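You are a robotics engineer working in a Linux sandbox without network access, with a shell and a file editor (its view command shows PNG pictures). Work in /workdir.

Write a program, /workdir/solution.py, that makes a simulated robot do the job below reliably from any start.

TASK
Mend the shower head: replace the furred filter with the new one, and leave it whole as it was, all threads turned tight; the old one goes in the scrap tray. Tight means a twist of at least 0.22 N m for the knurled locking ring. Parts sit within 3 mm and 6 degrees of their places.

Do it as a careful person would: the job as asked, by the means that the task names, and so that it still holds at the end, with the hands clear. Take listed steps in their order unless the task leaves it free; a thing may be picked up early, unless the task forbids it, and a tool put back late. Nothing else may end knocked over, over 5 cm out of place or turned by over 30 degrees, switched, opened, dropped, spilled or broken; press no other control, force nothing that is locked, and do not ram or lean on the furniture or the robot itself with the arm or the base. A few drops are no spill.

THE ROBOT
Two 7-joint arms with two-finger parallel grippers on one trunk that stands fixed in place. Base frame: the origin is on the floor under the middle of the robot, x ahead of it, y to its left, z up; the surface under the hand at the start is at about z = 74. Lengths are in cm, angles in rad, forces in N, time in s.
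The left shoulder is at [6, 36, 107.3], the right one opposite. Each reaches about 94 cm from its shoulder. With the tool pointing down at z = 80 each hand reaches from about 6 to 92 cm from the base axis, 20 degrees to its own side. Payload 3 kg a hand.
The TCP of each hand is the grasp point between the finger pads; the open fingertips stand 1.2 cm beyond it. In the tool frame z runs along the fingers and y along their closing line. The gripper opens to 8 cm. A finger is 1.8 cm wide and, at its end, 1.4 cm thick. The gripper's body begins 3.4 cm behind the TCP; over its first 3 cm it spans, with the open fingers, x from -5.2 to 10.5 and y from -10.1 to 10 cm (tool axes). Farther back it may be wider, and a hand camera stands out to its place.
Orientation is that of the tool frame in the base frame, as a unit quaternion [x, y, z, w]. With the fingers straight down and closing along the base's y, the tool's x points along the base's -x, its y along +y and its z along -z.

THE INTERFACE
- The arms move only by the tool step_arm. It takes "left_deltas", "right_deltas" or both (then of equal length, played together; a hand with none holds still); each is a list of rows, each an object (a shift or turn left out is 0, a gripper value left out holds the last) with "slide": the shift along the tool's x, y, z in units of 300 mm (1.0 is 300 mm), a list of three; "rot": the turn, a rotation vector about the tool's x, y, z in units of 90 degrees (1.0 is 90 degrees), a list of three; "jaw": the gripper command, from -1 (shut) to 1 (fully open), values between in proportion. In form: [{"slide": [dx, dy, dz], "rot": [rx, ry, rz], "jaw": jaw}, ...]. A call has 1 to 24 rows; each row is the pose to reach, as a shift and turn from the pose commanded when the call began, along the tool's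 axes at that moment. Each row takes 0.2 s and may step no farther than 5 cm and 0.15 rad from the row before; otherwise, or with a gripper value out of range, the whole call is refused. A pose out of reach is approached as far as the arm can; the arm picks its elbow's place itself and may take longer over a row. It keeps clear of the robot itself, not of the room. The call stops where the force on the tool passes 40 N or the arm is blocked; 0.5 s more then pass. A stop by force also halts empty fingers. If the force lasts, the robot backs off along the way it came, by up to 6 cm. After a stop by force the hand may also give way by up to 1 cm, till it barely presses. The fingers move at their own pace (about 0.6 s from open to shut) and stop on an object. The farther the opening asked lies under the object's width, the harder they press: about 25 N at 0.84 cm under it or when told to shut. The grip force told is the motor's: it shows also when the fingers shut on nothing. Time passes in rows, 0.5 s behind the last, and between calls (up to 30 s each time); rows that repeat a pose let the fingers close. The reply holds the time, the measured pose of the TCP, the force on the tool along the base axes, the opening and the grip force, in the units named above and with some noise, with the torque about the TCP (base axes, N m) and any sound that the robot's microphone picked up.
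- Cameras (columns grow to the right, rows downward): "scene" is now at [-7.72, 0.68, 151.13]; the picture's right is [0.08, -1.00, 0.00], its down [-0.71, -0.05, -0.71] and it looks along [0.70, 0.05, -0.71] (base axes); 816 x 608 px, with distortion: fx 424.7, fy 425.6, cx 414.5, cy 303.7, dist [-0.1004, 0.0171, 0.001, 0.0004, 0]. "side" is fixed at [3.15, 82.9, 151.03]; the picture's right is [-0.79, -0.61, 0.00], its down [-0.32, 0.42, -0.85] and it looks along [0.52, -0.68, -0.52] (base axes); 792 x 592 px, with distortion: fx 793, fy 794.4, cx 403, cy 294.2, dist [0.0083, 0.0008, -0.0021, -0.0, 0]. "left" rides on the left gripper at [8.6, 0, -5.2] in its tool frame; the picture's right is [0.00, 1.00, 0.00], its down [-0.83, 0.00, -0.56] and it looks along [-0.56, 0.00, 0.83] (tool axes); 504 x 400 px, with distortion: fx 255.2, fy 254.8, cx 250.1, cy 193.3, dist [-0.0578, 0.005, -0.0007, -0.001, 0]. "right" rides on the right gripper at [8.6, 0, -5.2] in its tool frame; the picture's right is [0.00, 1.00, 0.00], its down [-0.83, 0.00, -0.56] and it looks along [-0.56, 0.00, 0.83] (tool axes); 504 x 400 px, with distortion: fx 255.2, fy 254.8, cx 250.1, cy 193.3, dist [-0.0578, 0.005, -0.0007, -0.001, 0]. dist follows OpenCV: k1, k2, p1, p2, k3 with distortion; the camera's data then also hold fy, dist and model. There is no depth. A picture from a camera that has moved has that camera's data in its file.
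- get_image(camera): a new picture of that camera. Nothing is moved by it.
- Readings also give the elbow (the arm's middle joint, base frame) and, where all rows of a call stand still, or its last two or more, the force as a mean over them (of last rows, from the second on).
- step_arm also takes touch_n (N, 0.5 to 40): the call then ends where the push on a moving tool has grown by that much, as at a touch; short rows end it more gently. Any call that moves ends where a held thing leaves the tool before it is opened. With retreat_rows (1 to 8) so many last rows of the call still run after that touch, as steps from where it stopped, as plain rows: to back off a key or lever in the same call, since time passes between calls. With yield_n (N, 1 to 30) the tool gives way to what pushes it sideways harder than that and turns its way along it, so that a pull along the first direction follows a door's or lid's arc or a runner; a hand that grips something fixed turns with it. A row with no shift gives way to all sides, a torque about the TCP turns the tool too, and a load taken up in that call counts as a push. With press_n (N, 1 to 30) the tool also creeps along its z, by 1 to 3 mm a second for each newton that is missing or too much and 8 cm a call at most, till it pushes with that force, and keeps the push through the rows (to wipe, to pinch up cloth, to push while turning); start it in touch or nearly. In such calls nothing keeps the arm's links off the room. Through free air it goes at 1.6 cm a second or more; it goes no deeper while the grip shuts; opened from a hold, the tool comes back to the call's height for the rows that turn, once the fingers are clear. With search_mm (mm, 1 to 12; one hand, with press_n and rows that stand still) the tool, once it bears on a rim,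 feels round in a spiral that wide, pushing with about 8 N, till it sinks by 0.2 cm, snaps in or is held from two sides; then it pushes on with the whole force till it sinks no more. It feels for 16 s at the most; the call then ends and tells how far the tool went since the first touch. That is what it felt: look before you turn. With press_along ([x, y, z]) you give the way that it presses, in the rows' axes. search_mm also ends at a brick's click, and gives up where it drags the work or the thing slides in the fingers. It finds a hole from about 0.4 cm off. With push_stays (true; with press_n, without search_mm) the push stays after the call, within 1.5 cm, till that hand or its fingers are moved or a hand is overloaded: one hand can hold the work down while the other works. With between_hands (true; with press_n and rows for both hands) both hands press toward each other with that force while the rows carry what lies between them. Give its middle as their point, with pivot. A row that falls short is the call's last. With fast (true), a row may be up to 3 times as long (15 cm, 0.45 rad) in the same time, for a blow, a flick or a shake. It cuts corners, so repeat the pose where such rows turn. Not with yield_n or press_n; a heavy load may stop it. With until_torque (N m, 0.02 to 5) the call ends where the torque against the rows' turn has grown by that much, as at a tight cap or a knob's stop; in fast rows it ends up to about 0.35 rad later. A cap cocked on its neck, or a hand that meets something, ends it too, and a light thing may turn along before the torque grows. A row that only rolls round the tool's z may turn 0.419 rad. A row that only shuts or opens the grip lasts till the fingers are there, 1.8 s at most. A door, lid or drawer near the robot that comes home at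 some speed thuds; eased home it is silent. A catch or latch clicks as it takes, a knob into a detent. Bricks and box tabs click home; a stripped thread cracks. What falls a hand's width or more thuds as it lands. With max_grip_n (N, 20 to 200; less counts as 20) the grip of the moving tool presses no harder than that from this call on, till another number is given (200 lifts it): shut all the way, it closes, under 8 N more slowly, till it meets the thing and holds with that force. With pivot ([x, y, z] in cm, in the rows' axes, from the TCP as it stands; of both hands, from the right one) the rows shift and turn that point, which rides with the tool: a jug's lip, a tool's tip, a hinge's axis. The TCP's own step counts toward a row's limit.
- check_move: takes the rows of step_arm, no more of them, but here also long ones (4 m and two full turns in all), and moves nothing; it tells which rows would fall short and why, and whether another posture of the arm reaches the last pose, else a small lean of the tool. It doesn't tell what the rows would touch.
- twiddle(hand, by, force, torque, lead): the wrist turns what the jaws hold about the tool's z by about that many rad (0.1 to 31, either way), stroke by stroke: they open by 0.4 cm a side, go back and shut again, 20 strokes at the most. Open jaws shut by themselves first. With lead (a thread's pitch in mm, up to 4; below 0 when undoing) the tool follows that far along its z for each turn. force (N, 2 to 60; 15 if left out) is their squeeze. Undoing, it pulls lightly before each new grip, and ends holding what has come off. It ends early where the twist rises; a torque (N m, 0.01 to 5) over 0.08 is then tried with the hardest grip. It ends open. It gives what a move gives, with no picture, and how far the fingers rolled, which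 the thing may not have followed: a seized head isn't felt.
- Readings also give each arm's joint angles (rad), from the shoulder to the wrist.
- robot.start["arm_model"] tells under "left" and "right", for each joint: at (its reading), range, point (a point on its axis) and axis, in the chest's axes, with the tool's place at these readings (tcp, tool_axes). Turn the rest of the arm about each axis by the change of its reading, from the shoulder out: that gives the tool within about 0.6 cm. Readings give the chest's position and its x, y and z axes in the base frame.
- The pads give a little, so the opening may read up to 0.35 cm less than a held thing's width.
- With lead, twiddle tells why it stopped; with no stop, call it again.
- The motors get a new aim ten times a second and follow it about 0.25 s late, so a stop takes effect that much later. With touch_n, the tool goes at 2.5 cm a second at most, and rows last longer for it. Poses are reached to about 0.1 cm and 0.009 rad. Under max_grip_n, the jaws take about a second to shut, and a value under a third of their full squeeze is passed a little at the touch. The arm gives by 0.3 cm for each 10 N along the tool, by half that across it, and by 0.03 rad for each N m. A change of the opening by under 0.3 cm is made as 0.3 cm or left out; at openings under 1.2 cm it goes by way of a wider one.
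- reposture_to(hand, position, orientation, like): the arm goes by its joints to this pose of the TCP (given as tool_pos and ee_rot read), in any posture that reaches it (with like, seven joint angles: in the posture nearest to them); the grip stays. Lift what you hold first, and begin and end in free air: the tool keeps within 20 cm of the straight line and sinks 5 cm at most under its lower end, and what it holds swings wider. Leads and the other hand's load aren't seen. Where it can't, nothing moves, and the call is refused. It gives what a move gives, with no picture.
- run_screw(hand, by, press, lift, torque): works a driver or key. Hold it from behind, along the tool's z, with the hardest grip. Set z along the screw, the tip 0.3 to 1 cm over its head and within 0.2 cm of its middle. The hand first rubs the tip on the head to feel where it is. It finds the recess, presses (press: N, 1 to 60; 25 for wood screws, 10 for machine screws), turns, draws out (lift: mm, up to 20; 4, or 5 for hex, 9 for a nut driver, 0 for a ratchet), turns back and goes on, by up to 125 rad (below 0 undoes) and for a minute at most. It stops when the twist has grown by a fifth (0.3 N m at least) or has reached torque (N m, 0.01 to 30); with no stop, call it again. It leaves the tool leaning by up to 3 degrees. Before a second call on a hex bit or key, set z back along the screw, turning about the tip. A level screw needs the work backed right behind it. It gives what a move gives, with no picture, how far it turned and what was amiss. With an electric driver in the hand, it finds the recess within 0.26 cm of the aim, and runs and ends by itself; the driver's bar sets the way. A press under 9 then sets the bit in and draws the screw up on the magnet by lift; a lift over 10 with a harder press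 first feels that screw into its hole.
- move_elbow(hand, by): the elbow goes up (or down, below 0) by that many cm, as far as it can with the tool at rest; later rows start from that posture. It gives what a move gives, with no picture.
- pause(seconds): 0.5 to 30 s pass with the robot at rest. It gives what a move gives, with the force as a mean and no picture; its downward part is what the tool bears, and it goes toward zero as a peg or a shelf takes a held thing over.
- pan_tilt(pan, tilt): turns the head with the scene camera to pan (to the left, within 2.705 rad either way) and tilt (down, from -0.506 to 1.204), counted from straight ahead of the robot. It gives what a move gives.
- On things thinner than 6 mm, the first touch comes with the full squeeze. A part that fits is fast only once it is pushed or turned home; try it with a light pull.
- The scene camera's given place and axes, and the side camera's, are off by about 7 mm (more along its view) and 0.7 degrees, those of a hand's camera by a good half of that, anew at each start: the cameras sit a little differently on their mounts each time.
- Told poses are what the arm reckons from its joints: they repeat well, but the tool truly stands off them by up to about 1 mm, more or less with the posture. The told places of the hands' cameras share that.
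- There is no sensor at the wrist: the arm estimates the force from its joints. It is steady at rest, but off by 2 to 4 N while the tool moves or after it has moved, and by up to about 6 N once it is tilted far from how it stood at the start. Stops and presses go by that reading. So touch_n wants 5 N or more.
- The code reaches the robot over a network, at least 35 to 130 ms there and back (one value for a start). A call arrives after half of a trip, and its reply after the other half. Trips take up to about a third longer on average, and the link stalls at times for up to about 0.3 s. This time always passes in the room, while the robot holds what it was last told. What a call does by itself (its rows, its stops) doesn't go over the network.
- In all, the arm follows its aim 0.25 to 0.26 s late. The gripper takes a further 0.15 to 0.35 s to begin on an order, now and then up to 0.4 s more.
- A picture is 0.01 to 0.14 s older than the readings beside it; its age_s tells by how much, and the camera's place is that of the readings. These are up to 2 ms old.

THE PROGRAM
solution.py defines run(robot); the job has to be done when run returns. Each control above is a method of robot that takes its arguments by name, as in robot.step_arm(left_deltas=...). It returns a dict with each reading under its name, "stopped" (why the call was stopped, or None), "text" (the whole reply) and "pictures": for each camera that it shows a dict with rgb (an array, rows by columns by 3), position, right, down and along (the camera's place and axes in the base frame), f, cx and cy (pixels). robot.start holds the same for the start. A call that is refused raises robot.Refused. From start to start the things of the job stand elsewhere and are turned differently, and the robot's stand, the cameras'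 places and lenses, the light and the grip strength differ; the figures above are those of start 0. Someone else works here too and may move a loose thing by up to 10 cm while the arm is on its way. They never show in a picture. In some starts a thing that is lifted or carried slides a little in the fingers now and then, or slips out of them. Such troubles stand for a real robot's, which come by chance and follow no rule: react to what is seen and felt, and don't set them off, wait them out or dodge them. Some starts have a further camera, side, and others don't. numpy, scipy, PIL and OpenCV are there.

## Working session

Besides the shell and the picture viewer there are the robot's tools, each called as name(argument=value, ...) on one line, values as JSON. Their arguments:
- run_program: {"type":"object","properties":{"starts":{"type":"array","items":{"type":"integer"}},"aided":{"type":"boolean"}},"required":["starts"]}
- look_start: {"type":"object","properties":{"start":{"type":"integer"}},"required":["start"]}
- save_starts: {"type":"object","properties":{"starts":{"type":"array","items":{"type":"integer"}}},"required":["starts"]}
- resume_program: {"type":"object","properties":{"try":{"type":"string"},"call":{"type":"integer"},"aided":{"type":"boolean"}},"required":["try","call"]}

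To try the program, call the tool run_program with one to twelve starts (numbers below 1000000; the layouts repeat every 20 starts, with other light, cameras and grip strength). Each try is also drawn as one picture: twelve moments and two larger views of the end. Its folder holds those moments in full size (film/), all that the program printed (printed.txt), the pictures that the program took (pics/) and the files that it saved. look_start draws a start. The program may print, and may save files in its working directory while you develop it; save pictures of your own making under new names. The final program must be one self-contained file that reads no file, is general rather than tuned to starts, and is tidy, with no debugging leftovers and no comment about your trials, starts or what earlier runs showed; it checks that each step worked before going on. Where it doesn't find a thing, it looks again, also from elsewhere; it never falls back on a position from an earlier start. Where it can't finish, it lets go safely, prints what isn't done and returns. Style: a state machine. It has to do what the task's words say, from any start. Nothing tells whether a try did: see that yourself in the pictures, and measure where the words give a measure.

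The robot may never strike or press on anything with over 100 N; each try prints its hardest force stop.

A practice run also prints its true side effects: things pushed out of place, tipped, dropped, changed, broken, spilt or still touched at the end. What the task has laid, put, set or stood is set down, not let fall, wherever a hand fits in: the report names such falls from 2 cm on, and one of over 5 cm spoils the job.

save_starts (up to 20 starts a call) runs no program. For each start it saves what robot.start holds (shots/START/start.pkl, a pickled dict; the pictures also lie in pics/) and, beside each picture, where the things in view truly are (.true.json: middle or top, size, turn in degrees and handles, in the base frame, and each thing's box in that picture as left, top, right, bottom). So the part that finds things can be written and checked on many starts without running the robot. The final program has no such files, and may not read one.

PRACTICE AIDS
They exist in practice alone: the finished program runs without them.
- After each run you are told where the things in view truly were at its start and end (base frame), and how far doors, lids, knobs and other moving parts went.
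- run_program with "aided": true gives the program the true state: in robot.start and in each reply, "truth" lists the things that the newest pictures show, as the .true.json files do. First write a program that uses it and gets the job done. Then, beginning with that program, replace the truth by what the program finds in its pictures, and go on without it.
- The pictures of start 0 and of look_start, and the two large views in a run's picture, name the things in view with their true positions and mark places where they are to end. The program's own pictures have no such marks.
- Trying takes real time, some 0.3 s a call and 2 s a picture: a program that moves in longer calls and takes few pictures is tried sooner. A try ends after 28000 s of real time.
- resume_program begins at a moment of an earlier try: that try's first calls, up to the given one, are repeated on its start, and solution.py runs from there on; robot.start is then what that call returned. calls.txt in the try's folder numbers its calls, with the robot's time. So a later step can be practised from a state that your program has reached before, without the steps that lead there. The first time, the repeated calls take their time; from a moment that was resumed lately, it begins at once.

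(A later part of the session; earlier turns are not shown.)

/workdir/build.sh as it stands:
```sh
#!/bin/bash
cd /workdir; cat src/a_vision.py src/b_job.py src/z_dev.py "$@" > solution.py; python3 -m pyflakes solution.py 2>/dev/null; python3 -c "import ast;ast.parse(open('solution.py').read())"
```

```bash
cd /workdir && sed -n 420,810p src/b_job.py; cat src/z_dev.py; cat dev/drop.py dev/sum.sh dev/lg.sh
```

```text
            if len(sightings) < 4:
                raise Trouble('the nozzles do not show from all sides')
            arm.mount, top = solve_mount(sightings)
            bench.move_head(top)
        if apart(seen, bench.head) < 4:
            bench.scene_error = seen - bench.head
            for plate in (SPARES, SCRAP):
                bench.plates[plate].centre = bench.plates[plate].centre - bench.scene_error
        bench.places[NEW] = at(bench.plates[SPARES].centre, SPARES.floor + NEW.half)
        return State.UNSCREW

    def unscrew(self):
        """Turn the ring back in strokes until it lifts off. A ring that has dropped into the thread's
        mouth jams there unless it is first turned a little way in."""
        arm, (low, high) = self.use(self.left), STROKE
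        height = self.reach_ring(arm, low)
        if height is None:
            return State.REMOVE_RING
        if height > RING.seat - 0.15 or self.engaged == 0:
            self.engaged = 0
            arm.move(axes=hand(low + 1.4), turn=0.4)
            self.grip_ring(arm, GRIP)
            self.turn_ring(arm, low, 0.15)
        for stroke in range(12):
            self.grip_ring(arm, GRIP if stroke else HARD_GRIP)
            pace = 0.3 if stroke and self.engaged > high - low else 0.15
            if self.turn_ring(arm, high, pace, AIM_TWIST if stroke else 2.0):
                raise Trouble('the ring jams')
            if self.engaged == 0 and self.ring_lifts_off(arm):
                return State.REMOVE_RING
            arm.open(7.2)
            arm.move(self.ring_grip(), hand(low), turn=0.4)
        raise Trouble('the ring does not come free')

    def remove_ring(self):
        if self.left.load:
            self.put_down(self.left)
        pose = self.locate(RING)
        if self.bench.is_seated(RING, pose):
            return State.UNSCREW
        return State.REMOVE_FACE if self.is_aside(RING, pose) else State.REMOVE_RING

    def remove_face(self):
        return State.SCRAP_FILTER if self.is_aside(FACE, self.locate(FACE)) else State.REMOVE_FACE

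    def scrap_filter(self):
        arm, tray = self.right, self.bench.plates[SCRAP]
        pose = self.locate(OLD)
        in_tray = tray.outside(pose.centre) < -1.0 and pose.centre[2] < SCRAP.rim
        if in_tray and self.scrapped:
            return State.FIT_FILTER
        self.scrapped = False
        if self.take(arm, OLD, pose):
            self.put_down(arm, [self.find_scrap_tray(arm)])
            self.scrapped = True
        elif in_tray:
            return State.FIT_FILTER
        else:
            self.set_aside(OLD, pose)
        return State.SCRAP_FILTER

    def fit_filter(self):
        return State.FIT_FACE if self.is_fitted(NEW, STEM) else State.FIT_FILTER

    def fit_face(self):
        return State.FIT_RING if self.is_fitted(FACE, NEW) else State.FIT_FACE

    def fit_ring(self):
        return State.TIGHTEN if self.is_fitted(RING, FACE) else State.FIT_RING

    def tighten(self):
        """Press the ring into the thread's mouth and follow the thread down, the last of the way in
        short, slow strokes, until it bears the twist."""
        arm, (low, high) = self.use(self.left), STROKE
        if self.reach_ring(arm, high) is None:
            return State.FIT_RING
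        for _ in range(20):
            free = THREAD - 0.8 - self.engaged
            slow = free < 0.5
            stroke = 1.15 if slow else min(high - low, free)
            self.grip_ring(arm, HARD_GRIP if slow else GRIP)
            resisted = self.turn_ring(arm, high - stroke, 0.05 if slow else 0.25)
            if resisted and self.nip(arm) > TIGHT_TWIST:
                return State.INSPECT
            arm.open(7.2)
            if self.engaged > THREAD + 4:
                break
            arm.move(self.ring_grip(), hand(high), turn=0.4)
        print('The ring turns on without getting tight.')
        self.engaged = THREAD
        return State.UNSCREW

    def inspect(self):
        height = self.reach_ring(self.use(self.left), 0.0)
        if height is not None and height < RING_TIGHT + 0.3:
            return State.DONE
        print('The ring is tight but not down on the face.')
        return State.UNSCREW

    # ------------------------------------------------------------------ looking

    def use(self, arm):
        """Clear the work for one arm."""
        (self.right if arm is self.left else self.left).go_home()
        if arm.is_wound_up():
            arm.go_home()
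        return arm

    def arms_for(self, part, point):
        """Both arms, first the one that should look at or take a part lying there."""
        usual, other = (self.right, self.left) if part is OLD else (self.left, self.right)
        far, near = apart(point, usual.shoulder), apart(point, other.shoulder)
        return (other, usual) if far > max(REACH + 3, near) or far > near + 25 else (usual, other)

    def scene(self):
        for arm in (self.left, self.right):
            arm.go_home()
        return View(self.robot.get_image(camera='scene')['pictures']['scene'])

    def find_plates(self):
        for pan, tilt in ((0.0, 0.8), (0.3, 0.9), (-0.3, 0.7)):
            self.robot.pan_tilt(pan=pan, tilt=tilt)
            view, found = self.scene(), []
            for plate in (SCRAP, SPARES, HOLDER):
                found.append(find_plate(view, plate, (60, 0), 45, found))
                if found[-1] is None:
                    break
            else:
                self.bench.plates = {footprint.plate: footprint for footprint in found}
                return view
        raise Trouble('the holder or a tray does not show')

    def find_head(self, arm, top, yaw=0.0):
        """Look for the head by the part that is now its top: from close by, then from higher up,
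        then with the scene camera's help. Returns the last close view."""
        bench = self.bench
        past_load = 1.5 * np.array([np.cos(yaw), np.sin(yaw), 0]) if arm.load else 0
        height = max(TRAVEL, top.seat + 9) if arm.load else TRAVEL
        for attempt in range(5):
            wide = attempt % 2
            holder = attempt == 3 and find_plate(self.scene(), HOLDER, (60, 0), 45, [bench.plates[SPARES]])
            if holder:
                bench.move_head(holder.centre - bench.scene_error)
            view = arm.look_over(bench.head + past_load, height + 8 * wide, yaw)
            centre = sight_head(view, top, bench.head, 12 if wide else 1.5)
            if centre is not None:
                bench.move_head(centre)
                if not wide:
                    return view
        raise Trouble('the head does not show')

    def find_scrap_tray(self, arm):
        bench = self.bench
        for height in (TRAVEL, TRAVEL + 12):
            tray = find_plate(arm.look_over(bench.plates[SCRAP].centre, height), SCRAP, bench.plates[SCRAP].centre, 12)
            if tray:
                break
        else:
            tray = find_plate(self.scene(), SCRAP, (60, 0), 45)
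            if tray is None:
                raise Trouble('the scrap tray does not show')
        bench.plates[SCRAP] = tray
        return at(tray.centre, SCRAP.floor)

    def locate(self, part):
        """Find a part: upright near where it was last, or else lying anyhow wherever it may have got to."""
        pose = self.find_standing(part, self.bench.places[part])
        if pose is None:
            pose = self.search(part)
        elif part is OLD and pose.score < SURE_FIT:
            pose = self.find_lying(part, pose.centre - part.half * UP) or pose
        self.bench.places[part] = pose.centre
        return pose

    def find_standing(self, part, near):
        bench = self.bench
        arm = self.use(self.arms_for(part, near)[0])
        arm.open()
        if bench.on_head(near) and part is RING:
            height = self.reach_ring(arm, 0.0)
            if height is not None:
                return Pose(at(bench.head, height), UP, 1.0)
        elif bench.on_head(near):
            view = arm.look_over(bench.head)
            pose = fit_upright(view, part.seated, at(bench.head, part.seat), 1.5)[0]
            if is_upright(view, part, part.seated, pose) and stands_level(view, part.seated, pose, 0.35, LEVEL):
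                bench.move_head(pose.centre)
                return pose
        view = arm.look_over(near)
        for reach in (2, 12, 2):
            poses = fit_upright(view, part.solid, bench.surface(near) + part.half * UP, reach)
            pose = next((pose for pose in poses if is_upright(view, part, part.solid, pose)), None)
            if reach == 2 and pose and stands_level(view, part.solid, pose, 0.7, 1.5 * LEVEL):
                return pose
            if reach == 12 and pose is None:
                break
            if reach == 12:
                near = pose.centre
                view = arm.look_over(near)
        return None

    def find_lying(self, part, point):
        """Look at a point of a surface from three sides, and again if the part seems to lie beside it."""
        arm = self.use(self.arms_for(part, point)[0])
        for yaws in ((0, 1.2, -1.2), (-1.2, 0, 1.2)):
            stand = np.array([np.clip(point[0], NEAR, FAR), point[1], max(TRAVEL, point[2] + 10)])
            views = [arm.look_over(stand, stand[2], yaw) for yaw in yaws]
            pose = fit_lying(views, part, point, partial(self.bench.bears, part))
            if pose is None or pose.score < FAIR_FIT or apart(pose.centre, point) < 2.0:
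                break
            point = at(pose.centre, point[2])
        return pose if pose and pose.score > POOR_FIT else None

    def search(self, part):
        """The best fit wherever a part may have got to."""
        print(f'Searching for the {part.name}.')
        poses = []
        for point in self.bench.suspects(part, self.scene()):
            poses += filter(None, [self.attempt('look closely', self.find_lying, part, point)])
            if poses and poses[-1].score > SURE_FIT:
                break
        if not poses:
            self.vain_searches += 1
            raise Trouble(f'the {part.name} is nowhere to be seen')
        return best_first(poses)[0]

    def ring_height(self, view):
        """The height of the ring's middle, or None if it does not sit level round the head."""
        pose = max((RING.seated.refine([view], Pose(at(self.bench.head, level), UP, 0), np.diag([0.03, 0.03, 0.08]))
                    for level in np.arange(RING_TIGHT, HEAD_TOP, 0.3)), key=lambda pose: pose.score)
        return pose.centre[2] if pose.score > FAIR_FIT else None

    def reach_ring(self, arm, yaw):
        """Bring the open hand down round the head, from where the ring's edges show best, and
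        return the ring's height, if it is there."""
        arm.open()
        self.find_head(arm, FACE, yaw)
        return None if arm.move(self.ring_grip(), stride=1.0, touch_n=10) else self.ring_height(arm.look())

    # ------------------------------------------------------------------ handling

    def ring_grip(self, further=0.0):
        """Where the hand holds the ring, now or after a further turn; out of the thread it pulls a little."""
        out = THREAD - self.engaged - further
        return at(self.bench.head, RING_TIGHT + 0.55 + LEAD * np.clip(out, 0, THREAD) + 0.15 * (out > THREAD))

    @staticmethod
    def grip_ring(arm, force):
        arm.shut(force)
        if not arm.holds(RING.width):
            raise Trouble('the fingers did not close on the ring')

    def turn_ring(self, arm, yaw, pace, limit=AIM_TWIST):
        """Turn the gripped ring along its thread, or at first press it in. Returns whether its twist
        reached the limit."""
        start = arm.yaw
        if self.engaged == 0 and yaw < start:
            resisted = arm.move(axes=hand(yaw), press_n=4, until_torque=limit)
        else:
            resisted = arm.move(self.ring_grip(start - yaw), hand(yaw), turn=pace, until_torque=limit)
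        self.engaged = max(self.engaged + start - arm.yaw, 0)
        return resisted

    def ring_lifts_off(self, arm):
        """Lift the gripped ring a little. The body stands loose, so the ring is free only if the
        nozzles stay down."""
        arm.move(self.ring_grip() + 1.0 * UP, stride=0.4)
        view = arm.look()
        if sight_head(view, FACE, self.bench.head, 0.6) is None:
            arm.move(self.ring_grip(), stride=0.4)
            return False
        height = self.ring_height(view)
        if height is None or height < RING.seat + 0.4:
            raise Trouble('the ring stays behind as the fingers rise')
        arm.load = Load(RING, (arm.tool[2] - height) * UP, -UP)
        return True

    @staticmethod
    def nip(arm):
        """Turn the gripped ring on in small steps, since the twist reads well only at rest, and
        let go. Returns the twist that it bore."""
        slack, borne = arm.twist, 0
        for _ in range(14):
            arm.move(axes=rot(-0.025 * UP) @ arm.axes, rest=2)
            borne += arm.twist - slack > AIM_TWIST
            if borne == 3:
                break
        loaded = arm.twist
        arm.open(7.2)
        return loaded - arm.twist

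    def take(self, arm, part, pose):
        """Grip a part. Returns False if this arm has no free grasp of it."""
        bench = self.bench
        grasp = self.use(arm).choose(bench.grasps(part, pose), 4)
        if grasp is None:
            return False
        load = Load.of(part, pose, grasp)
        arm.open(load.width + 2.2)
        arm.travel(grasp.position - 4 * grasp.axes[:, 2], grasp.axes)
        solid = part.seated if bench.on_head(pose.centre) else part.solid
        close = solid.refine([arm.look()], pose, SIDEWAYS)
        if close.score < FAIR_FIT:
            raise Trouble(f'the {part.name} is no longer where it was seen')
        if arm.move(grasp.position + close.centre - pose.centre, stride=0.8, touch_n=10):
            raise Trouble(f'the hand met something on its way to the {part.name}')
        arm.shut()
        if not arm.holds(load.width):
            raise Trouble(f'the fingers did not close on the {part.name}')
        arm.load = load
        arm.tried.clear()
        return True

    def put_down(self, arm, spots=None):
        """Set the held part down at one of the spots, or else on the bare table, as nearly upright
        as the hand can."""
        part = arm.load.part
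        arm.rise()
        rest = arm.choose(self.bench.rests(arm.load, spots or self.bench.free_spots(part), arm.sign), 3)
        if rest is None:
            raise Trouble(f'the hand cannot set the {part.name} down')
        arm.travel(rest.position + 2.0 * UP, rest.axes)
        arm.move(rest.position - 0.6 * UP, stride=0.2, touch_n=5)
        self.release(arm)

    def release(self, arm):
        self.bench.places[arm.load.part] = arm.held_pose().centre
        arm.tried.clear()
        arm.open(arm.load.width + 2.2)
        arm.move(arm.position - 3 * arm.axes[:, 2], stride=1.5)
        arm.rise()

    def set_aside(self, part, pose):
        for arm in self.arms_for(part, pose.centre):
            if self.take(arm, part, pose):
                return self.put_down(arm)
        raise Trouble(f'neither hand can get at the {part.name}')

    def is_aside(self, part, pose):
        """Whether the part stands clear of the head; if not, it is moved."""
        if apart(pose.centre, self.bench.head) > 10 and lean(pose.axis) < LEVEL:
            return True
        self.set_aside(part, pose)
        return False

    def is_fitted(self, part, base):
        """Whether the part is seen in its seat; if not, it is put there, or first stood up."""
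        arm, pose = self.left, self.locate(part)
        if self.bench.is_seated(part, pose):
            return True
        if self.bench.on_head(pose.centre) or lean(pose.axis) > LEVEL or not self.take(arm, part, pose):
            self.set_aside(part, pose)
        elif lean(-arm.load.axis) > LEVEL:
            self.put_down(arm)
        else:
            self.insert(arm, base)
        return False

    def insert(self, arm, base):
        """Lower the held part into its seat by touch; if it stops short, feel round for the way in."""
        part = arm.load.part
        view = self.find_head(arm, base)
        if lean(arm.measure_load(view, part.solid).axis) > LEVEL:
            raise Trouble(f'the {part.name} has turned in the fingers')
        seated = at(self.bench.head, part.seat) - hand() @ arm.load.centre
        arm.move(at(seated, arm.position[2]))
        arm.move(seated + (part.entry + 1.0) * UP, stride=1.5)
        arm.move(seated - 0.5 * UP, stride=0.2, touch_n=5)
        if arm.measure_load(arm.look(), part.seated).centre[2] > part.seat + 0.3:
            arm.move(rest=3, press_n=8, search_mm=3)
            if arm.measure_load(arm.look(), part.seated).centre[2] > part.seat + 0.3:
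                raise Trouble(f'the {part.name} does not go into its seat')
        self.release(arm)

    def let_go(self):
        """After trouble, set down what is still held, at worst right where the hand is, and bring
        the empty hands up."""
        for arm in (self.left, self.right):
            if arm.carries():
                self.attempt('set it down', self.put_down, arm)
            if arm.carries():
                self.attempt('lower it', arm.move, at(arm.position, TABLE), stride=0.4, touch_n=5)
            if arm.load:
                self.bench.places[arm.load.part] = arm.held_pose().centre
            self.attempt('open the hand', arm.open)
            self.attempt('raise the hand', arm.rise)


def run(robot):
    Job(robot).run()


# ================= development harness (not part of the final program)
import pickle as _pk, time as _time, traceback as _tb, os as _os
_LOG = open('log.txt', 'w')
np.set_printoptions(precision=2, suppress=True, linewidth=200)
_S = dict(t=0, n=0, calls=0, truth={}, depth=0)
def _log(*a):
    print(f"{_S['t']:6.1f} #{_S['calls']}", '  ' * _S['depth'], *a, file=_LOG); _LOG.flush()
_print = print
def print(*a, **k):
    if 'file' not in k: _log('PRINT', *a)
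    _print(*a, **k)
def _fmt(v):
    if isinstance(v, Pose): return f'Pose({v.centre} lean {np.degrees(lean(v.axis)):.0f} head {np.degrees(np.arctan2(v.axis[1], v.axis[0])):.0f} s {v.score:.2f})'
    if isinstance(v, Part): return v.name
    if isinstance(v, Arm): return v.side
    if isinstance(v, Nozzles): return f'Nozzles({v.score:.2f} {v.centre})'
    if isinstance(v, Footprint): return f'{v.plate.name} {v.centre} {np.degrees(v.yaw):.0f}'
    if isinstance(v, Plate): return v.name
    if isinstance(v, Grasp): return f'Grasp({v.position} z {v.axes[:, 2]} y {v.axes[:, 1]})'
    if hasattr(v, 'gi_frame'): return ''
    if isinstance(v, (list, tuple)): return '[' + ', '.join(_fmt(x) for x in v[:8 if len(v) and isinstance(v[0], np.ndarray) else 3]) + ']'
    if isinstance(v, View): return 'view'
    if isinstance(v, (Solid, Job, Bench, partial)): return ''
    if isinstance(v, (float, np.floating)): return f'{v:.2f}'
    return str(v)
def _trace(owner, name, enter=False):
    f = owner[name] if isinstance(owner, dict) else getattr(owner, name)
    def g(*a, **k):
        if enter: _log('>', name, *map(_fmt, a)); _S['depth'] += 1
        try: r = f(*a, **k)
        except Trouble as e: _log('!', name, e); raise
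        finally: _S['depth'] -= enter
        _log('<' if enter else '=', name, *([] if enter or name == 'choose' else map(_fmt, a)), '->', _fmt(r)); return r
    if isinstance(owner, dict): owner[name] = g
    else: setattr(owner, name, g)
for _n in [s.name.lower() for s in State][:-1] + 'find_head find_scrap_tray locate find_standing find_lying search take put_down insert let_go reach_ring'.split(): _trace(Job, _n, True)
for _n in 'find_plate find_nozzles solve_mount fit_upright fit_lying is_upright'.split(): _trace(globals(), _n)
_nip = Job.nip
def _nip2(arm):
    y = arm.yaw; t = _nip(arm); _log('NIP', round(t, 2), 'turn', round(y - arm.yaw, 2)); _print('nip', round(t, 2), round(y - arm.yaw, 2)); return t
Job.nip = staticmethod(_nip2)
_trace(Bench, 'suspects'); _trace(Job, 'ring_lifts_off'); _trace(Arm, 'measure_load'); _trace(Arm, 'choose'); _trace(globals(), 'stands_level')
class _Robot:
    def __init__(s, r): s.r = r; s.start = r.start; s.Refused = r.Refused; s.job = None
    def __getattr__(s, name):
        def call(**k):
            if name == 'step_arm' and INJECT: k = INJECT(s, k)
            _S['calls'] += 1
            rep = getattr(s.r, name)(**k); _S['t'] = rep.get('t', _S['t'])
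            for sd in ('left', 'right'):
                if sd + '_joint angles' in rep:
                    j = np.array(rep[sd + '_joint angles']); lo, hi = _S.get(sd, (j, j)); _S[sd] = (np.minimum(lo, j), np.maximum(hi, j))
            if name == 'get_image':
                d = dict(rep['pictures'][k['camera']]); d['rgb'] = cv2.imencode('.png', d['rgb'])[1]; d['truth'] = rep.get('truth'); d['cam'] = k['camera']
                d['mount'] = getattr(s.job, k['camera']).mount if k['camera'] != 'scene' else np.zeros(6)
                _S['n'] += 1; _pk.dump(d, open(f"{_S['n']:03d}.pkl", 'wb'))
                _log('pic', _S['n'], k['camera'], ' | '.join(f"{t['name'].split()[-1] if 'filter' not in t['name'] else t['name'][:3]} {t['centre']} t{t['tilt']}" for t in rep.get('truth') or [] if 'centre' in t and t['name'].split()[-1] in ('filter', 'face', 'ring', 'body')))
            elif name == 'step_arm':
                side = 'left' if 'left_deltas' in k else 'right'
                keys = ('t:', 'stops so far', 'left_', 'right_', 'chest', 'head pan', 'left joints', 'right joints', 'taken')
                x = ' | '.join(l for l in rep['text'].split('\n') if not l.startswith(keys))
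                o = {a: b for a, b in k.items() if 'deltas' not in a}
                if x or o: _log('.', side, o, rep[side + '_tool_pos'], 'F', rep[side + '_ft_force'], 'M', rep[side + '_moment'], 'w', rep[side + '_gripper_width'], rep[side + '_finger_force'], x[:250])
            elif name == 'reposture_to': _log('REPOSTURE', k['hand'], rep[k['hand'] + '_tool_pos'], rep[k['hand'] + '_joint angles'], rep['stopped'])
            elif name == 'check_move' and 'every row' not in rep['text']: _log('check', rep['text'][:160].replace('\n', ' '))
            return rep
        return call
INJECT = AFTER = None
def run(robot):
    r = _Robot(robot); r.job = Job(r); t0 = _time.time()
    try: r.job.run()
    except Exception: _print(_tb.format_exc()[-1200:])
    if AFTER: AFTER(r.job, robot)
    _log('JOINTS', _S.get('left'), _S.get('right'))
    _print('t', _S['t'], 'real', round(_time.time() - t0))
_D = dict(rng=None, done=set(), plan={})
def INJECT(s, k):
    if _D['rng'] is None: _D['rng'] = np.random.default_rng(int(abs(s.start['left_tool_pos'][0] * 1000 + s.start['right_tool_pos'][1] * 77)))
    side = 'left' if 'left_deltas' in k else 'right'
    arm = getattr(s.job, side); rows = k[side + '_deltas']
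    if not arm.load or len(k) > 1 or 'slide' not in rows[0] or len(rows) < 2: return k
    key = (arm.load.part.name, s.job.scrapped)
    if key in _D['done']: return k
    left = _D['plan'].setdefault(key, int(_D['rng'].integers(3, 5))) - len(rows)
    _D['plan'][key] = left
    if left > 0: return k
    _D['done'].add(key)
    cut = max(len(rows) + left, 1)
    _log('INJECT DROP', key)
    return {side + '_deltas': rows[:cut] + [dict(rows[cut - 1], jaw=min((arm.load.part.width + 1.0) / 4 - 1, 1))] * 2}
_real_print = print
def print(*a, **k):
    if 'file' in k or a[0].startswith(('The shower', 'Not done')): _real_print(*a, **k)
    else: _log('PRINT', *a)
#!/bin/bash
for r in /workdir/runs/$1_*; do echo "== $(basename $r) $(cd /workdir; python3 dev/hy.py $(basename $r) | cut -d' ' -f2-)"; grep "INJECT\|PRINT\|< search\|REPOSTURE\|NIP\|ring_lifts_off.*False" $r/log.txt | grep -v "Searching" | sed 's/  */ /g; s/#[0-9]* //; s/PRINT While trying to [^:]*://; s/INJECT DROP (.\([a-z ]*\).*/DROP \1/; s/\.[0-9] / /' | awk '/DROP/{d=1; printf "%s;", $0; next} d&&/left the fingers/{d=0; next} {print ""; printf "%s", substr($0,1,150)}'; echo; done
#!/bin/bash
# lg.sh run from to [width]
awk -v a=$2 -v b=$3 '$1>=a && $1<=b' runs/$1/log.txt | grep -v "= find_nozzles\|= is_upright\| \. \(left\|right\) {'max_grip\|^[ 0-9.#]*< \|= stands_level\|> let_go\|> locate\|^[ 0-9.#]*! " | python3 -c "
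import sys,re
seen={}
for l in sys.stdin:
    l=l.rstrip()
    m=re.match(r'(.*pic \d+ \w+) ?(.*)',l)
    if m:
        new=[]
        for it in m.group(2).split(' | '):
            if it and seen.get(it.split()[0])!=it: seen[it.split()[0]]=it; new.append(it)
        l=m.group(1)+' '+' | '.join(new)
    l=re.sub(r'\), Pose.*',')',l); l=re.sub(r' +',' ',l).replace('lean 0 head 0 ','').replace('[view, view, view] ','').replace('view ','')
    print(l[:${4:-170}])
"
```

```bash
cd /workdir && cp -r src src_v40 && ./build.sh && tail -5 solution.py && grep -c INJECT solution.py && cat dev/hy.py
```

```text
    try: r.job.run()
    except Exception: _print(_tb.format_exc()[-1200:])
    if AFTER: AFTER(r.job, robot)
    _log('JOINTS', _S.get('left'), _S.get('right'))
    _print('t', _S['t'], 'real', round(_time.time() - t0))
2
import sys,glob; sys.path.insert(0,'dev')
import pickle
for r in sys.argv[1:]:
    last=None; out=[]
    for f in sorted(glob.glob(f'runs/{r}/[0-9]*.pkl')):
        d=pickle.load(open(f,'rb'))
        T={t['name']:t for t in d.get('truth') or [] if 'centre' in t}
        h=T.get('shower head holder') or T.get('shower head body'); g=T.get('knurled locking ring')
        if h:
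            y=h.get('yaw',h.get('turn'))
            if last is None or abs(y-last)>3: out.append((f[-7:-4],y,g and g['centre'][2])); last=y
    print(r,out)
```

run_program(starts=[54,55,56,57,58,59,60,61,62,63,64,65], aided=false)

```text
start 54: the program ran to its end; ended at 412 s after 253 calls; force stops 0; side effects: none; picture: runs/041_start54/film.png
truly, at the start (base frame, cm): shower head holder middle [65.8, 1.4, 75.8], turned -90.0 degrees; shower head body middle [65.8, 1.4, 79.2], turned -90.0 degrees; new filter middle [61.1, 29.2, 75.8], turned -99.0 degrees; spray face middle [65.8, 1.4, 83.7], turned -90.0 degrees; knurled locking ring middle [65.8, 1.4, 81.9], turned -90.0 degrees; scrap tray top [63.1, -17.8, 74.4], turned -66.0 degrees; spares tray middle [61.1, 29.2, 74.6], turned -99.0 degrees; scrap tray middle [63.1, -17.8, 75.2], turned -66.0 degrees; shower head leaflet middle [84.4, -5.5, 87.3], turned -93.0 degrees; guest towel middle [64.4, -48.5, 76.4], its own corners [[52.7, -44.5, 74.7], [54.3, -54.9, 74.7], [75.0, -54.9, 76.5], [76.9, -42.6, 78.9]], 26% lying open; laundry tub middle [64.5, -48.7, 77.2], turned -90.0 degrees
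truly, at the end (base frame, cm): shower head holder middle [65.8, 1.4, 75.8], turned -91.0 degrees; shower head body middle [65.8, 1.4, 79.2], turned -93.0 degrees; new filter middle [65.9, 1.3, 83.4], turned -116.0 degrees; spray face middle [65.9, 1.3, 83.7], turned -90.0 degrees; knurled locking ring middle [65.8, 1.4, 81.9], turned -57.0 degrees; furred filter middle [63.1, -17.7, 75.8], turned -87.0 degrees; scrap tray top [63.1, -17.8, 74.4], turned -66.0 degrees; guest towel middle [64.4, -48.5, 76.4], its own corners [[52.7, -44.5, 74.7], [54.3, -54.9, 74.7], [75.0, -54.9, 76.5], [76.9, -42.6, 78.9]], 26% lying open; laundry tub middle [64.5, -48.7, 77.2], turned -90.0 degrees; spares tray middle [61.1, 29.2, 74.6], turned -99.0 degrees; scrap tray middle [63.1, -17.8, 75.2], turned -66.0 degrees
nip 0.57 0.12
The shower head is mended.
t 412.1 real 525

start 55: the program ran to its end; ended at 393 s after 254 calls; force stops 0; side effects: none; picture: runs/041_start55/film.png
truly, at the start (base frame, cm): shower head holder middle [54.6, -4.7, 75.8], turned -126.0 degrees; shower head body middle [54.6, -4.7, 79.2], turned -126.0 degrees; new filter middle [63.2, 16.2, 75.8], turned -87.0 degrees; spray face middle [54.6, -4.7, 83.7], turned -126.0 degrees; knurled locking ring middle [54.6, -4.7, 81.9], turned -126.0 degrees; scrap tray top [57.4, -32.8, 74.4], turned -57.0 degrees; spares tray middle [63.2, 16.2, 74.6], turned -87.0 degrees; scrap tray middle [57.4, -32.8, 75.2], turned -57.0 degrees; guest towel middle [64.4, -63.5, 76.4], its own corners [[52.7, -59.5, 74.7], [54.3, -69.9, 74.7], [75.1, -69.9, 76.5], [76.9, -57.5, 78.9]], 26% lying open
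truly, at the end (base frame, cm): shower head holder middle [54.6, -4.7, 75.8], turned -127.0 degrees; shower head body middle [54.6, -4.7, 79.2], turned -130.0 degrees; new filter middle [54.7, -4.8, 83.4], turned -75.0 degrees; spray face middle [54.7, -4.7, 83.7], turned -135.0 degrees; knurled locking ring middle [54.6, -4.7, 81.9], turned -88.0 degrees; furred filter middle [57.2, -32.9, 75.8], turned -122.0 degrees; scrap tray top [57.4, -32.8, 74.4], turned -57.0 degrees; scrap tray middle [57.4, -32.8, 75.2], turned -57.0 degrees; guest towel middle [64.4, -63.5, 76.4], its own corners [[52.7, -59.5, 74.7], [54.3, -69.9, 74.7], [75.1, -69.9, 76.5], [76.9, -57.5, 78.9]], 26% lying open; laundry tub middle [64.5, -63.7, 77.2], turned -90.0 degrees; spares tray middle [63.2, 16.2, 74.6], turned -87.0 degrees
nip 0.74 0.2
The shower head is mended.
t 392.6 real 495

start 56: the program ran to its end; ended at 439 s after 260 calls; force stops 0; side effects: none; picture: runs/041_start56/film.png
truly, at the start (base frame, cm): shower head holder middle [58.2, -6.3, 75.8], turned -19.0 degrees; shower head body middle [58.2, -6.3, 79.2], turned -19.0 degrees; new filter middle [63.0, 27.4, 75.8], turned -82.0 degrees; spray face middle [58.2, -6.3, 83.7], turned -19.0 degrees; knurled locking ring middle [58.2, -6.3, 81.9], turned -19.0 degrees; scrap tray top [57.8, -25.1, 74.4], turned -117.0 degrees; spares tray middle [63.0, 27.4, 74.6], turned -82.0 degrees; scrap tray middle [57.8, -25.1, 75.2], turned -117.0 degrees; guest towel middle [64.4, -53.5, 76.4], its own corners [[52.7, -49.5, 74.7], [54.3, -59.9, 74.7], [75.1, -59.9, 76.5], [76.9, -47.5, 78.9]], 26% lying open; laundry tub middle [64.5, -53.7, 77.2], turned -90.0 degrees
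truly, at the end (base frame, cm): shower head holder middle [57.9, -6.2, 75.8], turned -23.0 degrees; shower head body middle [57.9, -6.2, 79.2], turned -23.0 degrees; new filter middle [57.9, -6.3, 83.4], turned -99.0 degrees; spray face middle [57.9, -6.2, 83.7], turned -25.0 degrees; knurled locking ring middle [57.9, -6.2, 81.9], turned 2.0 degrees; furred filter middle [57.7, -25.2, 75.8], turned -19.0 degrees; scrap tray top [57.8, -25.1, 74.4], turned -117.0 degrees; scrap tray middle [57.8, -25.1, 75.2], turned -117.0 degrees; guest towel middle [64.4, -53.5, 76.4], its own corners [[52.7, -49.5, 74.7], [54.3, -59.9, 74.7], [75.1, -59.9, 76.5], [76.9, -47.5, 78.9]], 26% lying open; laundry tub middle [64.5, -53.7, 77.2], turned -90.0 degrees; spares tray middle [63.0, 27.4, 74.6], turned -82.0 degrees
While trying to unscrew the locking ring: the ring jams.
nip 0.61 0.2
The shower head is mended.
t 438.8 real 553

start 57: the program ran to its end; ended at 426 s after 255 calls; force stops 0; side effects: none; picture: runs/041_start57/film.png
truly, at the start (base frame, cm): shower head holder middle [69.4, -3.0, 75.8], turned -142.0 degrees; shower head body middle [69.4, -3.0, 79.2], turned -142.0 degrees; new filter middle [63.6, 26.3, 75.8], turned -91.0 degrees; spray face middle [69.4, -3.0, 83.7], turned -142.0 degrees; knurled locking ring middle [69.4, -3.0, 81.9], turned -142.0 degrees; scrap tray top [68.9, -27.5, 74.4], turned -86.0 degrees; scrap tray middle [68.9, -27.5, 75.2], turned -86.0 degrees; spares tray middle [63.6, 26.3, 74.6], turned -91.0 degrees; guest towel middle [64.4, -53.5, 76.4], its own corners [[52.7, -49.5, 74.7], [54.3, -59.9, 74.7], [75.1, -59.9, 76.5], [76.9, -47.5, 78.9]], 26% lying open; laundry tub middle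 [64.5, -53.7, 77.2], turned -90.0 degrees
truly, at the end (base frame, cm): shower head holder middle [69.2, -2.9, 75.8], turned -145.0 degrees; shower head body middle [69.2, -2.9, 79.2], turned -147.0 degrees; new filter middle [69.1, -2.8, 83.4], turned -108.0 degrees; spray face middle [69.2, -2.8, 83.7], turned -147.0 degrees; knurled locking ring middle [69.2, -2.9, 81.9], turned -119.0 degrees; furred filter middle [68.7, -27.4, 75.8], turned -140.0 degrees; scrap tray top [68.9, -27.5, 74.4], turned -86.0 degrees; guest towel middle [64.4, -53.5, 76.4], its own corners [[52.7, -49.5, 74.7], [54.3, -59.9, 74.7], [75.1, -59.9, 76.5], [76.9, -47.5, 78.9]], 26% lying open; laundry tub middle [64.5, -53.7, 77.2], turned -90.0 degrees; spares tray middle [63.6, 26.3, 74.6], turned -91.0 degrees; scrap tray middle [68.9, -27.5, 75.2], turned -86.0 degrees
nip 0.69 0.2
The shower head is mended.
t 426.4 real 542

start 58: the program ran to its end; ended at 420 s after 263 calls; force stops 0; side effects: none; picture: runs/041_start58/film.png
truly, at the start (base frame, cm): shower head holder middle [77.8, 1.8, 75.8], turned -121.0 degrees; shower head body middle [77.8, 1.8, 79.2], turned -121.0 degrees; new filter middle [69.5, 24.3, 75.8], turned -106.0 degrees; spray face middle [77.8, 1.8, 83.7], turned -121.0 degrees; knurled locking ring middle [77.8, 1.8, 81.9], turned -121.0 degrees; scrap tray top [68.2, -17.2, 74.4], turned -88.0 degrees; spares tray middle [69.5, 24.3, 74.6], turned -106.0 degrees; scrap tray middle [68.2, -17.2, 75.2], turned -88.0 degrees; guest towel middle [74.4, -53.5, 76.4], its own corners [[62.7, -49.6, 74.7], [64.3, -59.9, 74.7], [85.0, -59.9, 76.5], [86.9, -47.6, 78.9]], 26% lying open; laundry tub middle [74.5, -53.7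, 77.2], turned -90.0 degrees
truly, at the end (base frame, cm): shower head holder middle [78.0, 1.8, 75.8], turned -123.0 degrees; shower head body middle [77.9, 1.8, 79.2], turned -126.0 degrees; new filter middle [78.0, 1.7, 83.4], turned -124.0 degrees; spray face middle [78.0, 1.7, 83.7], turned -124.0 degrees; knurled locking ring middle [77.9, 1.8, 81.9], turned -95.0 degrees; furred filter middle [68.1, -17.0, 75.8], turned -131.0 degrees; scrap tray top [68.2, -17.2, 74.4], turned -88.0 degrees; guest towel middle [74.4, -53.5, 76.4], its own corners [[62.7, -49.6, 74.7], [64.3, -59.9, 74.7], [85.0, -59.9, 76.5], [86.9, -47.6, 78.9]], 26% lying open; spares tray middle [69.5, 24.3, 74.6], turned -106.0 degrees; laundry tub middle [74.5, -53.7, 77.2], turned -90.0 degrees
nip 0.71 0.13
The shower head is mended.
t 420.4 real 529

start 59: the program ran to its end; ended at 391 s after 249 calls; force stops 0; side effects: none; picture: runs/041_start59/film.png
truly, at the start (base frame, cm): shower head holder middle [59.5, 0.0, 75.8], turned -137.0 degrees; shower head body middle [59.5, 0.0, 79.2], turned -137.0 degrees; new filter middle [63.7, 27.7, 75.8], turned -86.0 degrees; spray face middle [59.5, 0.0, 83.7], turned -137.0 degrees; knurled locking ring middle [59.5, 0.0, 81.9], turned -137.0 degrees; scrap tray top [57.8, -26.4, 74.4], turned -70.0 degrees; spares tray middle [63.7, 27.7, 74.6], turned -86.0 degrees; scrap tray middle [57.8, -26.4, 75.2], turned -70.0 degrees; guest towel middle [64.4, -53.5, 76.4], its own corners [[52.7, -49.5, 74.7], [54.3, -59.9, 74.7], [75.1, -59.9, 76.5], [76.9, -47.5, 78.9]], 26% lying open; laundry tub middle [64.5, -53.7, 77.2], turned -90.0 degrees
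truly, at the end (base frame, cm): shower head holder middle [59.5, 0.1, 75.8], turned -137.0 degrees; shower head body middle [59.4, 0.0, 79.2], turned -138.0 degrees; new filter middle [59.5, 0.0, 83.4], turned -87.0 degrees; spray face middle [59.5, 0.0, 83.7], turned -138.0 degrees; knurled locking ring middle [59.4, 0.0, 81.9], turned -106.0 degrees; furred filter middle [57.8, -26.4, 75.8], turned -126.0 degrees; scrap tray top [57.8, -26.4, 74.4], turned -70.0 degrees; scrap tray middle [57.8, -26.4, 75.2], turned -70.0 degrees; guest towel middle [64.4, -53.5, 76.4], its own corners [[52.7, -49.5, 74.7], [54.3, -59.9, 74.7], [75.1, -59.9, 76.5], [76.9, -47.5, 78.9]], 26% lying open; laundry tub middle [64.5, -53.7, 77.2], turned -90.0 degrees; spares tray middle [63.7, 27.7, 74.6], turned -86.0 degrees
nip 0.58 0.07
The shower head is mended.
t 391.4 real 470

start 60: the program ran to its end; ended at 460 s after 266 calls; force stops 0; side effects: none; picture: runs/041_start60/film.png
truly, at the start (base frame, cm): shower head holder middle [71.9, 5.7, 75.8], turned -125.0 degrees; shower head body middle [71.9, 5.7, 79.2], turned -125.0 degrees; new filter middle [71.1, 28.1, 75.8], turned -105.0 degrees; spray face middle [71.9, 5.7, 83.7], turned -125.0 degrees; knurled locking ring middle [71.9, 5.7, 81.9], turned -125.0 degrees; scrap tray top [80.6, -22.8, 74.4], turned -83.0 degrees; spares tray middle [71.1, 28.1, 74.6], turned -105.0 degrees; scrap tray middle [80.6, -22.8, 75.2], turned -83.0 degrees
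truly, at the end (base frame, cm): shower head holder middle [71.9, 5.7, 75.8], turned -126.0 degrees; shower head body middle [71.9, 5.7, 79.2], turned -129.0 degrees; new filter middle [71.9, 5.7, 83.4], turned -110.0 degrees; spray face middle [71.9, 5.7, 83.7], turned -128.0 degrees; knurled locking ring middle [71.9, 5.7, 81.9], turned -96.0 degrees; furred filter middle [80.6, -22.7, 75.8], turned -120.0 degrees; scrap tray top [80.6, -22.8, 74.4], turned -83.0 degrees; spares tray middle [71.1, 28.1, 74.6], turned -105.0 degrees; guest towel middle [74.4, -53.5, 76.4], its own corners [[62.7, -49.6, 74.7], [64.3, -59.9, 74.7], [85.0, -59.9, 76.5], [86.9, -47.6, 78.9]], 26% lying open; laundry tub middle [74.5, -53.7, 77.2], turned -90.0 degrees
While trying to fit the spray face: the spray face is no longer where it was seen.
nip 0.71 0.1
The shower head is mended.
t 459.7 real 566

start 61: the program ran to its end; ended at 402 s after 250 calls; force stops 0; side effects: none; picture: runs/041_start61/film.png
truly, at the start (base frame, cm): shower head holder middle [68.8, 4.0, 75.8], turned -138.0 degrees; shower head body middle [68.8, 4.0, 79.2], turned -138.0 degrees; new filter middle [66.8, 28.7, 75.8], turned -82.0 degrees; spray face middle [68.8, 4.0, 83.7], turned -138.0 degrees; knurled locking ring middle [68.8, 4.0, 81.9], turned -138.0 degrees; scrap tray top [70.7, -28.5, 74.4], turned -89.0 degrees; scrap tray middle [70.7, -28.5, 75.2], turned -89.0 degrees; spares tray middle [66.8, 28.7, 74.6], turned -82.0 degrees; guest towel middle [69.4, -53.5, 76.4], its own corners [[57.7, -49.5, 74.7], [59.3, -59.9, 74.7], [80.1, -59.9, 76.5], [81.9, -47.5, 78.9]], 26% lying open; laundry tub middle [69.5, -53.7, 77.2], turned -90.0 degrees
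truly, at the end (base frame, cm): shower head holder middle [68.7, 4.0, 75.8], turned -139.0 degrees; shower head body middle [68.7, 4.0, 79.2], turned -141.0 degrees; new filter middle [68.7, 4.1, 83.4], turned -84.0 degrees; spray face middle [68.7, 4.1, 83.7], turned -138.0 degrees; knurled locking ring middle [68.7, 4.0, 81.9], turned -108.0 degrees; furred filter middle [70.7, -28.5, 75.8], turned -137.0 degrees; scrap tray top [70.7, -28.5, 74.4], turned -89.0 degrees; guest towel middle [69.4, -53.5, 76.4], its own corners [[57.7, -49.5, 74.7], [59.3, -59.9, 74.7], [80.1, -59.9, 76.5], [81.9, -47.5, 78.9]], 26% lying open; spares tray middle [66.8, 28.7, 74.6], turned -82.0 degrees; laundry tub middle [69.5, -53.7, 77.2], turned -90.0 degrees; scrap tray middle [70.7, -28.5, 75.2], turned -89.0 degrees
nip 0.56 0.1
The shower head is mended.
t 402.3 real 501

start 62: the program ran to its end; ended at 471 s after 280 calls; force stops 0; side effects: none; picture: runs/041_start62/film.png
truly, at the start (base frame, cm): shower head holder middle [71.2, 4.0, 75.8], turned -73.0 degrees; shower head body middle [71.2, 4.0, 79.2], turned -73.0 degrees; new filter middle [68.0, 31.2, 75.8], turned -88.0 degrees; spray face middle [71.2, 4.0, 83.7], turned -73.0 degrees; knurled locking ring middle [71.2, 4.0, 81.9], turned -73.0 degrees; scrap tray top [72.0, -19.4, 74.4], turned -101.0 degrees; spares tray middle [68.0, 31.2, 74.6], turned -88.0 degrees; scrap tray middle [72.0, -19.4, 75.2], turned -101.0 degrees; guest towel middle [74.4, -48.5, 76.4], its own corners [[62.7, -44.6, 74.7], [64.3, -54.9, 74.7], [85.0, -54.9, 76.5], [86.9, -42.6, 78.9]], 26% lying open; laundry tub middle [74.5, -48.7, 77.2], turned -90.0 degrees
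truly, at the end (base frame, cm): shower head holder middle [71.2, 4.0, 75.8], turned -73.0 degrees; shower head body middle [71.2, 4.0, 79.2], turned -75.0 degrees; new filter middle [71.2, 3.9, 83.4], turned -93.0 degrees; spray face middle [71.2, 3.9, 83.7], turned -80.0 degrees; knurled locking ring middle [71.2, 4.0, 81.9], turned -49.0 degrees; furred filter middle [72.0, -19.5, 75.8], turned -81.0 degrees; scrap tray top [72.0, -19.4, 74.4], turned -101.0 degrees; spares tray middle [68.0, 31.2, 74.6], turned -88.0 degrees; guest towel middle [74.4, -48.5, 76.4], its own corners [[62.7, -44.6, 74.7], [64.3, -54.9, 74.7], [85.0, -54.9, 76.5], [86.9, -42.6, 78.9]], 26% lying open; laundry tub middle [74.5, -48.7, 77.2], turned -90.0 degrees
While trying to fit the spray face: the spray face does not go into its seat.
nip 0.81 0.1
The shower head is mended.
t 470.8 real 564

start 63: the program ran to its end; ended at 399 s after 254 calls; force stops 0; side effects: none; picture: runs/041_start63/film.png
truly, at the start (base frame, cm): shower head holder middle [63.7, -4.2, 75.8], turned -97.0 degrees; shower head body middle [63.7, -4.2, 79.2], turned -97.0 degrees; new filter middle [62.6, 16.6, 75.8], turned -74.0 degrees; spray face middle [63.7, -4.2, 83.7], turned -97.0 degrees; knurled locking ring middle [63.7, -4.2, 81.9], turned -97.0 degrees; scrap tray top [68.0, -33.5, 74.4], turned -73.0 degrees; spares tray middle [62.6, 16.6, 74.6], turned -74.0 degrees; scrap tray middle [68.0, -33.5, 75.2], turned -73.0 degrees; guest towel middle [69.4, -58.5, 76.4], its own corners [[57.7, -54.5, 74.7], [59.3, -64.9, 74.7], [80.0, -64.9, 76.5], [81.9, -52.6, 78.9]], 26% lying open; laundry tub middle [69.5, -58.7, 77.2], turned -90.0 degrees; shower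 head leaflet middle [90.8, -0.9, 87.3], turned -83.0 degrees
truly, at the end (base frame, cm): shower head holder middle [64.0, -4.2, 75.8], turned -102.0 degrees; shower head body middle [64.0, -4.2, 79.2], turned -104.0 degrees; new filter middle [64.0, -4.3, 83.4], turned -90.0 degrees; spray face middle [64.0, -4.3, 83.7], turned -104.0 degrees; knurled locking ring middle [64.0, -4.2, 81.9], turned -75.0 degrees; furred filter middle [68.0, -33.5, 75.8], turned -95.0 degrees; scrap tray top [68.0, -33.5, 74.4], turned -73.0 degrees; scrap tray middle [68.0, -33.5, 75.2], turned -73.0 degrees; guest towel middle [69.4, -58.5, 76.4], its own corners [[57.7, -54.5, 74.7], [59.3, -64.9, 74.7], [80.0, -64.9, 76.5], [81.9, -52.6, 78.9]], 26% lying open; laundry tub middle [69.5, -58.7, 77.2], turned -90.0 degrees; spares tray middle [62.6, 16.6, 74.6], turned -74.0 degrees
nip 0.69 0.23
The shower head is mended.
t 399.0 real 486

start 64: the program ran to its end; ended at 412 s after 251 calls; force stops 0; side effects: none; picture: runs/041_start64/film.png
truly, at the start (base frame, cm): shower head holder middle [67.8, 0.5, 75.8], turned -115.0 degrees; shower head body middle [67.8, 0.5, 79.2], turned -115.0 degrees; new filter middle [60.0, 22.3, 75.8], turned -71.0 degrees; spray face middle [67.8, 0.5, 83.7], turned -115.0 degrees; knurled locking ring middle [67.8, 0.5, 81.9], turned -115.0 degrees; scrap tray top [65.1, -31.2, 74.4], turned -71.0 degrees; spares tray middle [60.0, 22.3, 74.6], turned -71.0 degrees; scrap tray middle [65.1, -31.2, 75.2], turned -71.0 degrees; shower head leaflet middle [90.5, 7.4, 87.3], turned -90.0 degrees
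truly, at the end (base frame, cm): shower head holder middle [67.7, 0.5, 75.8], turned -116.0 degrees; shower head body middle [67.7, 0.5, 79.2], turned -119.0 degrees; new filter middle [67.7, 0.5, 83.4], turned -81.0 degrees; spray face middle [67.7, 0.5, 83.7], turned -120.0 degrees; knurled locking ring middle [67.7, 0.5, 81.9], turned -86.0 degrees; furred filter middle [65.0, -31.4, 75.8], turned -110.0 degrees; scrap tray top [65.1, -31.2, 74.4], turned -71.0 degrees; scrap tray middle [65.1, -31.2, 75.2], turned -71.0 degrees; guest towel middle [64.4, -58.5, 76.4], its own corners [[52.7, -54.5, 74.7], [54.3, -64.9, 74.7], [75.1, -64.9, 76.5], [76.9, -52.5, 78.9]], 26% lying open; laundry tub middle [64.5, -58.7, 77.2], turned -90.0 degrees; spares tray middle [60.0, 22.3, 74.6], turned -71.0 degrees
nip 0.58 0.1
The shower head is mended.
t 411.6 real 511

start 65: the program ran to its end; ended at 421 s after 262 calls; force stops 0; side effects: none; picture: runs/041_start65/film.png
truly, at the start (base frame, cm): shower head holder middle [52.7, 0.4, 75.8], turned -89.0 degrees; shower head body middle [52.7, 0.4, 79.2], turned -89.0 degrees; new filter middle [64.7, 33.0, 75.8], turned -60.0 degrees; spray face middle [52.7, 0.4, 83.7], turned -89.0 degrees; knurled locking ring middle [52.7, 0.4, 81.9], turned -89.0 degrees; scrap tray top [69.6, -22.7, 74.4], turned -76.0 degrees; scrap tray middle [69.6, -22.7, 75.2], turned -76.0 degrees; spares tray middle [64.7, 33.0, 74.6], turned -60.0 degrees; guest towel middle [69.4, -48.5, 76.4], its own corners [[57.7, -44.5, 74.7], [59.3, -54.9, 74.7], [80.1, -54.9, 76.5], [81.9, -42.5, 78.9]], 26% lying open; laundry tub middle [69.5, -48.7, 77.2], turned -90.0 degrees
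truly, at the end (base frame, cm): shower head holder middle [52.7, 0.4, 75.8], turned -89.0 degrees; shower head body middle [52.7, 0.4, 79.2], turned -92.0 degrees; new filter middle [52.7, 0.4, 83.4], turned -63.0 degrees; spray face middle [52.7, 0.4, 83.7], turned -90.0 degrees; knurled locking ring middle [52.7, 0.4, 81.9], turned -62.0 degrees; furred filter middle [69.5, -22.7, 75.8], turned -82.0 degrees; scrap tray top [69.6, -22.7, 74.4], turned -76.0 degrees; spares tray middle [64.7, 33.0, 74.6], turned -60.0 degrees; guest towel middle [69.4, -48.5, 76.4], its own corners [[57.7, -44.5, 74.7], [59.3, -54.9, 74.7], [80.1, -54.9, 76.5], [81.9, -42.5, 78.9]], 26% lying open; laundry tub middle [69.5, -48.7, 77.2], turned -90.0 degrees; scrap tray middle [69.6, -22.7, 75.2], turned -76.0 degrees
While trying to fit the new filter: the new filter is no longer where it was seen.
nip 0.71 0.08
The shower head is mended.
t 421.3 real 522
```

```bash
cd /workdir && grep -n "PRINT" runs/041_start{56,60,62,65}/log.txt; echo; dev/lg.sh 041_start56 40 100 220
```

```text
runs/041_start56/log.txt:49:  84.2 #47  PRINT While trying to unscrew the locking ring: the ring jams.
runs/041_start56/log.txt:315: 438.8 #260  PRINT The shower head is mended.
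runs/041_start60/log.txt:198: 255.4 #155  PRINT While trying to fit the spray face: the spray face is no longer where it was seen.
runs/041_start60/log.txt:335: 459.7 #266  PRINT The shower head is mended.
runs/041_start62/log.txt:213: 279.6 #166  PRINT While trying to fit the spray face: the spray face does not go into its seat.
runs/041_start62/log.txt:341: 470.8 #280  PRINT The shower head is mended.
runs/041_start65/log.txt:160: 207.6 #132  PRINT While trying to fit the new filter: the new filter is no longer where it was seen.
runs/041_start65/log.txt:323: 421.3 #262  PRINT The shower head is mended.

 45.5 #26 pic 10 left 
 47.1 #28 pic 11 left 
 47.1 #28 = solve_mount [[view, Nozzles(0.72 [57.84 -6.58 85.4 ])], [view, Nozzles(0.61 [58.04 -6.54 85.4 ])], [view, Nozzles(0.58 [58.32 -6.54 85.4 ])]] -> [[ 0. -0. -0. 0.28 0.17 0.61], [58.16 -6.23 85.4 ]]
 47.1 #28 > unscrew
 47.1 #28 > reach_ring left -1.70
 48.5 #29 > find_head left spray face -1.70
 49.4 #31 pic 12 left 
 53.2 #32 . left {'touch_n': 10} [58.17, -6.26, 82.43] F [0.6, 0.0, 0.7] M [0.01, 0.17, 0.06] w 8.0 0.1
 53.2 #33 pic 13 left 
 60.2 #35 . left {'until_torque': 2.0} [58.17, -6.3, 82.53] F [1.4, -1.4, 1.3] M [0.17, 0.22, -0.02] w 5.57 27.4
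 67.6 #39 . left {'until_torque': 0.42} [58.21, -6.32, 82.6] F [1.0, -1.9, 0.0] M [-0.08, 0.12, -0.1] w 5.64 29.2
 75.0 #43 . left {'until_torque': 0.42} [58.15, -6.3, 82.71] F [-0.6, -2.2, 0.9] M [-0.04, -0.04, -0.21] w 5.69 28.8
 84.2 #47 . left {'until_torque': 0.42} [58.17, -6.3, 82.78] F [-0.3, -0.3, 1.0] M [0.12, 0.02, -0.25] w 5.74 29.0 stopped in row 9 (left hand): the torque grew by the amount asked; the commanded pose is now the measured
 84.2 #47 PRINT While trying to unscrew the locking ring: the ring jams.
 87.4 #50 > unscrew
 87.4 #50 > reach_ring left -1.70
 88.3 #51 > find_head left spray face -1.70
 92.9 #53 pic 14 left 
 96.7 #54 . left {'touch_n': 10} [58.18, -6.28, 82.74] F [0.8, 1.1, 1.4] M [0.04, 0.11, 0.2] w 8.0 0.1
 96.7 #55 pic 15 left 
```

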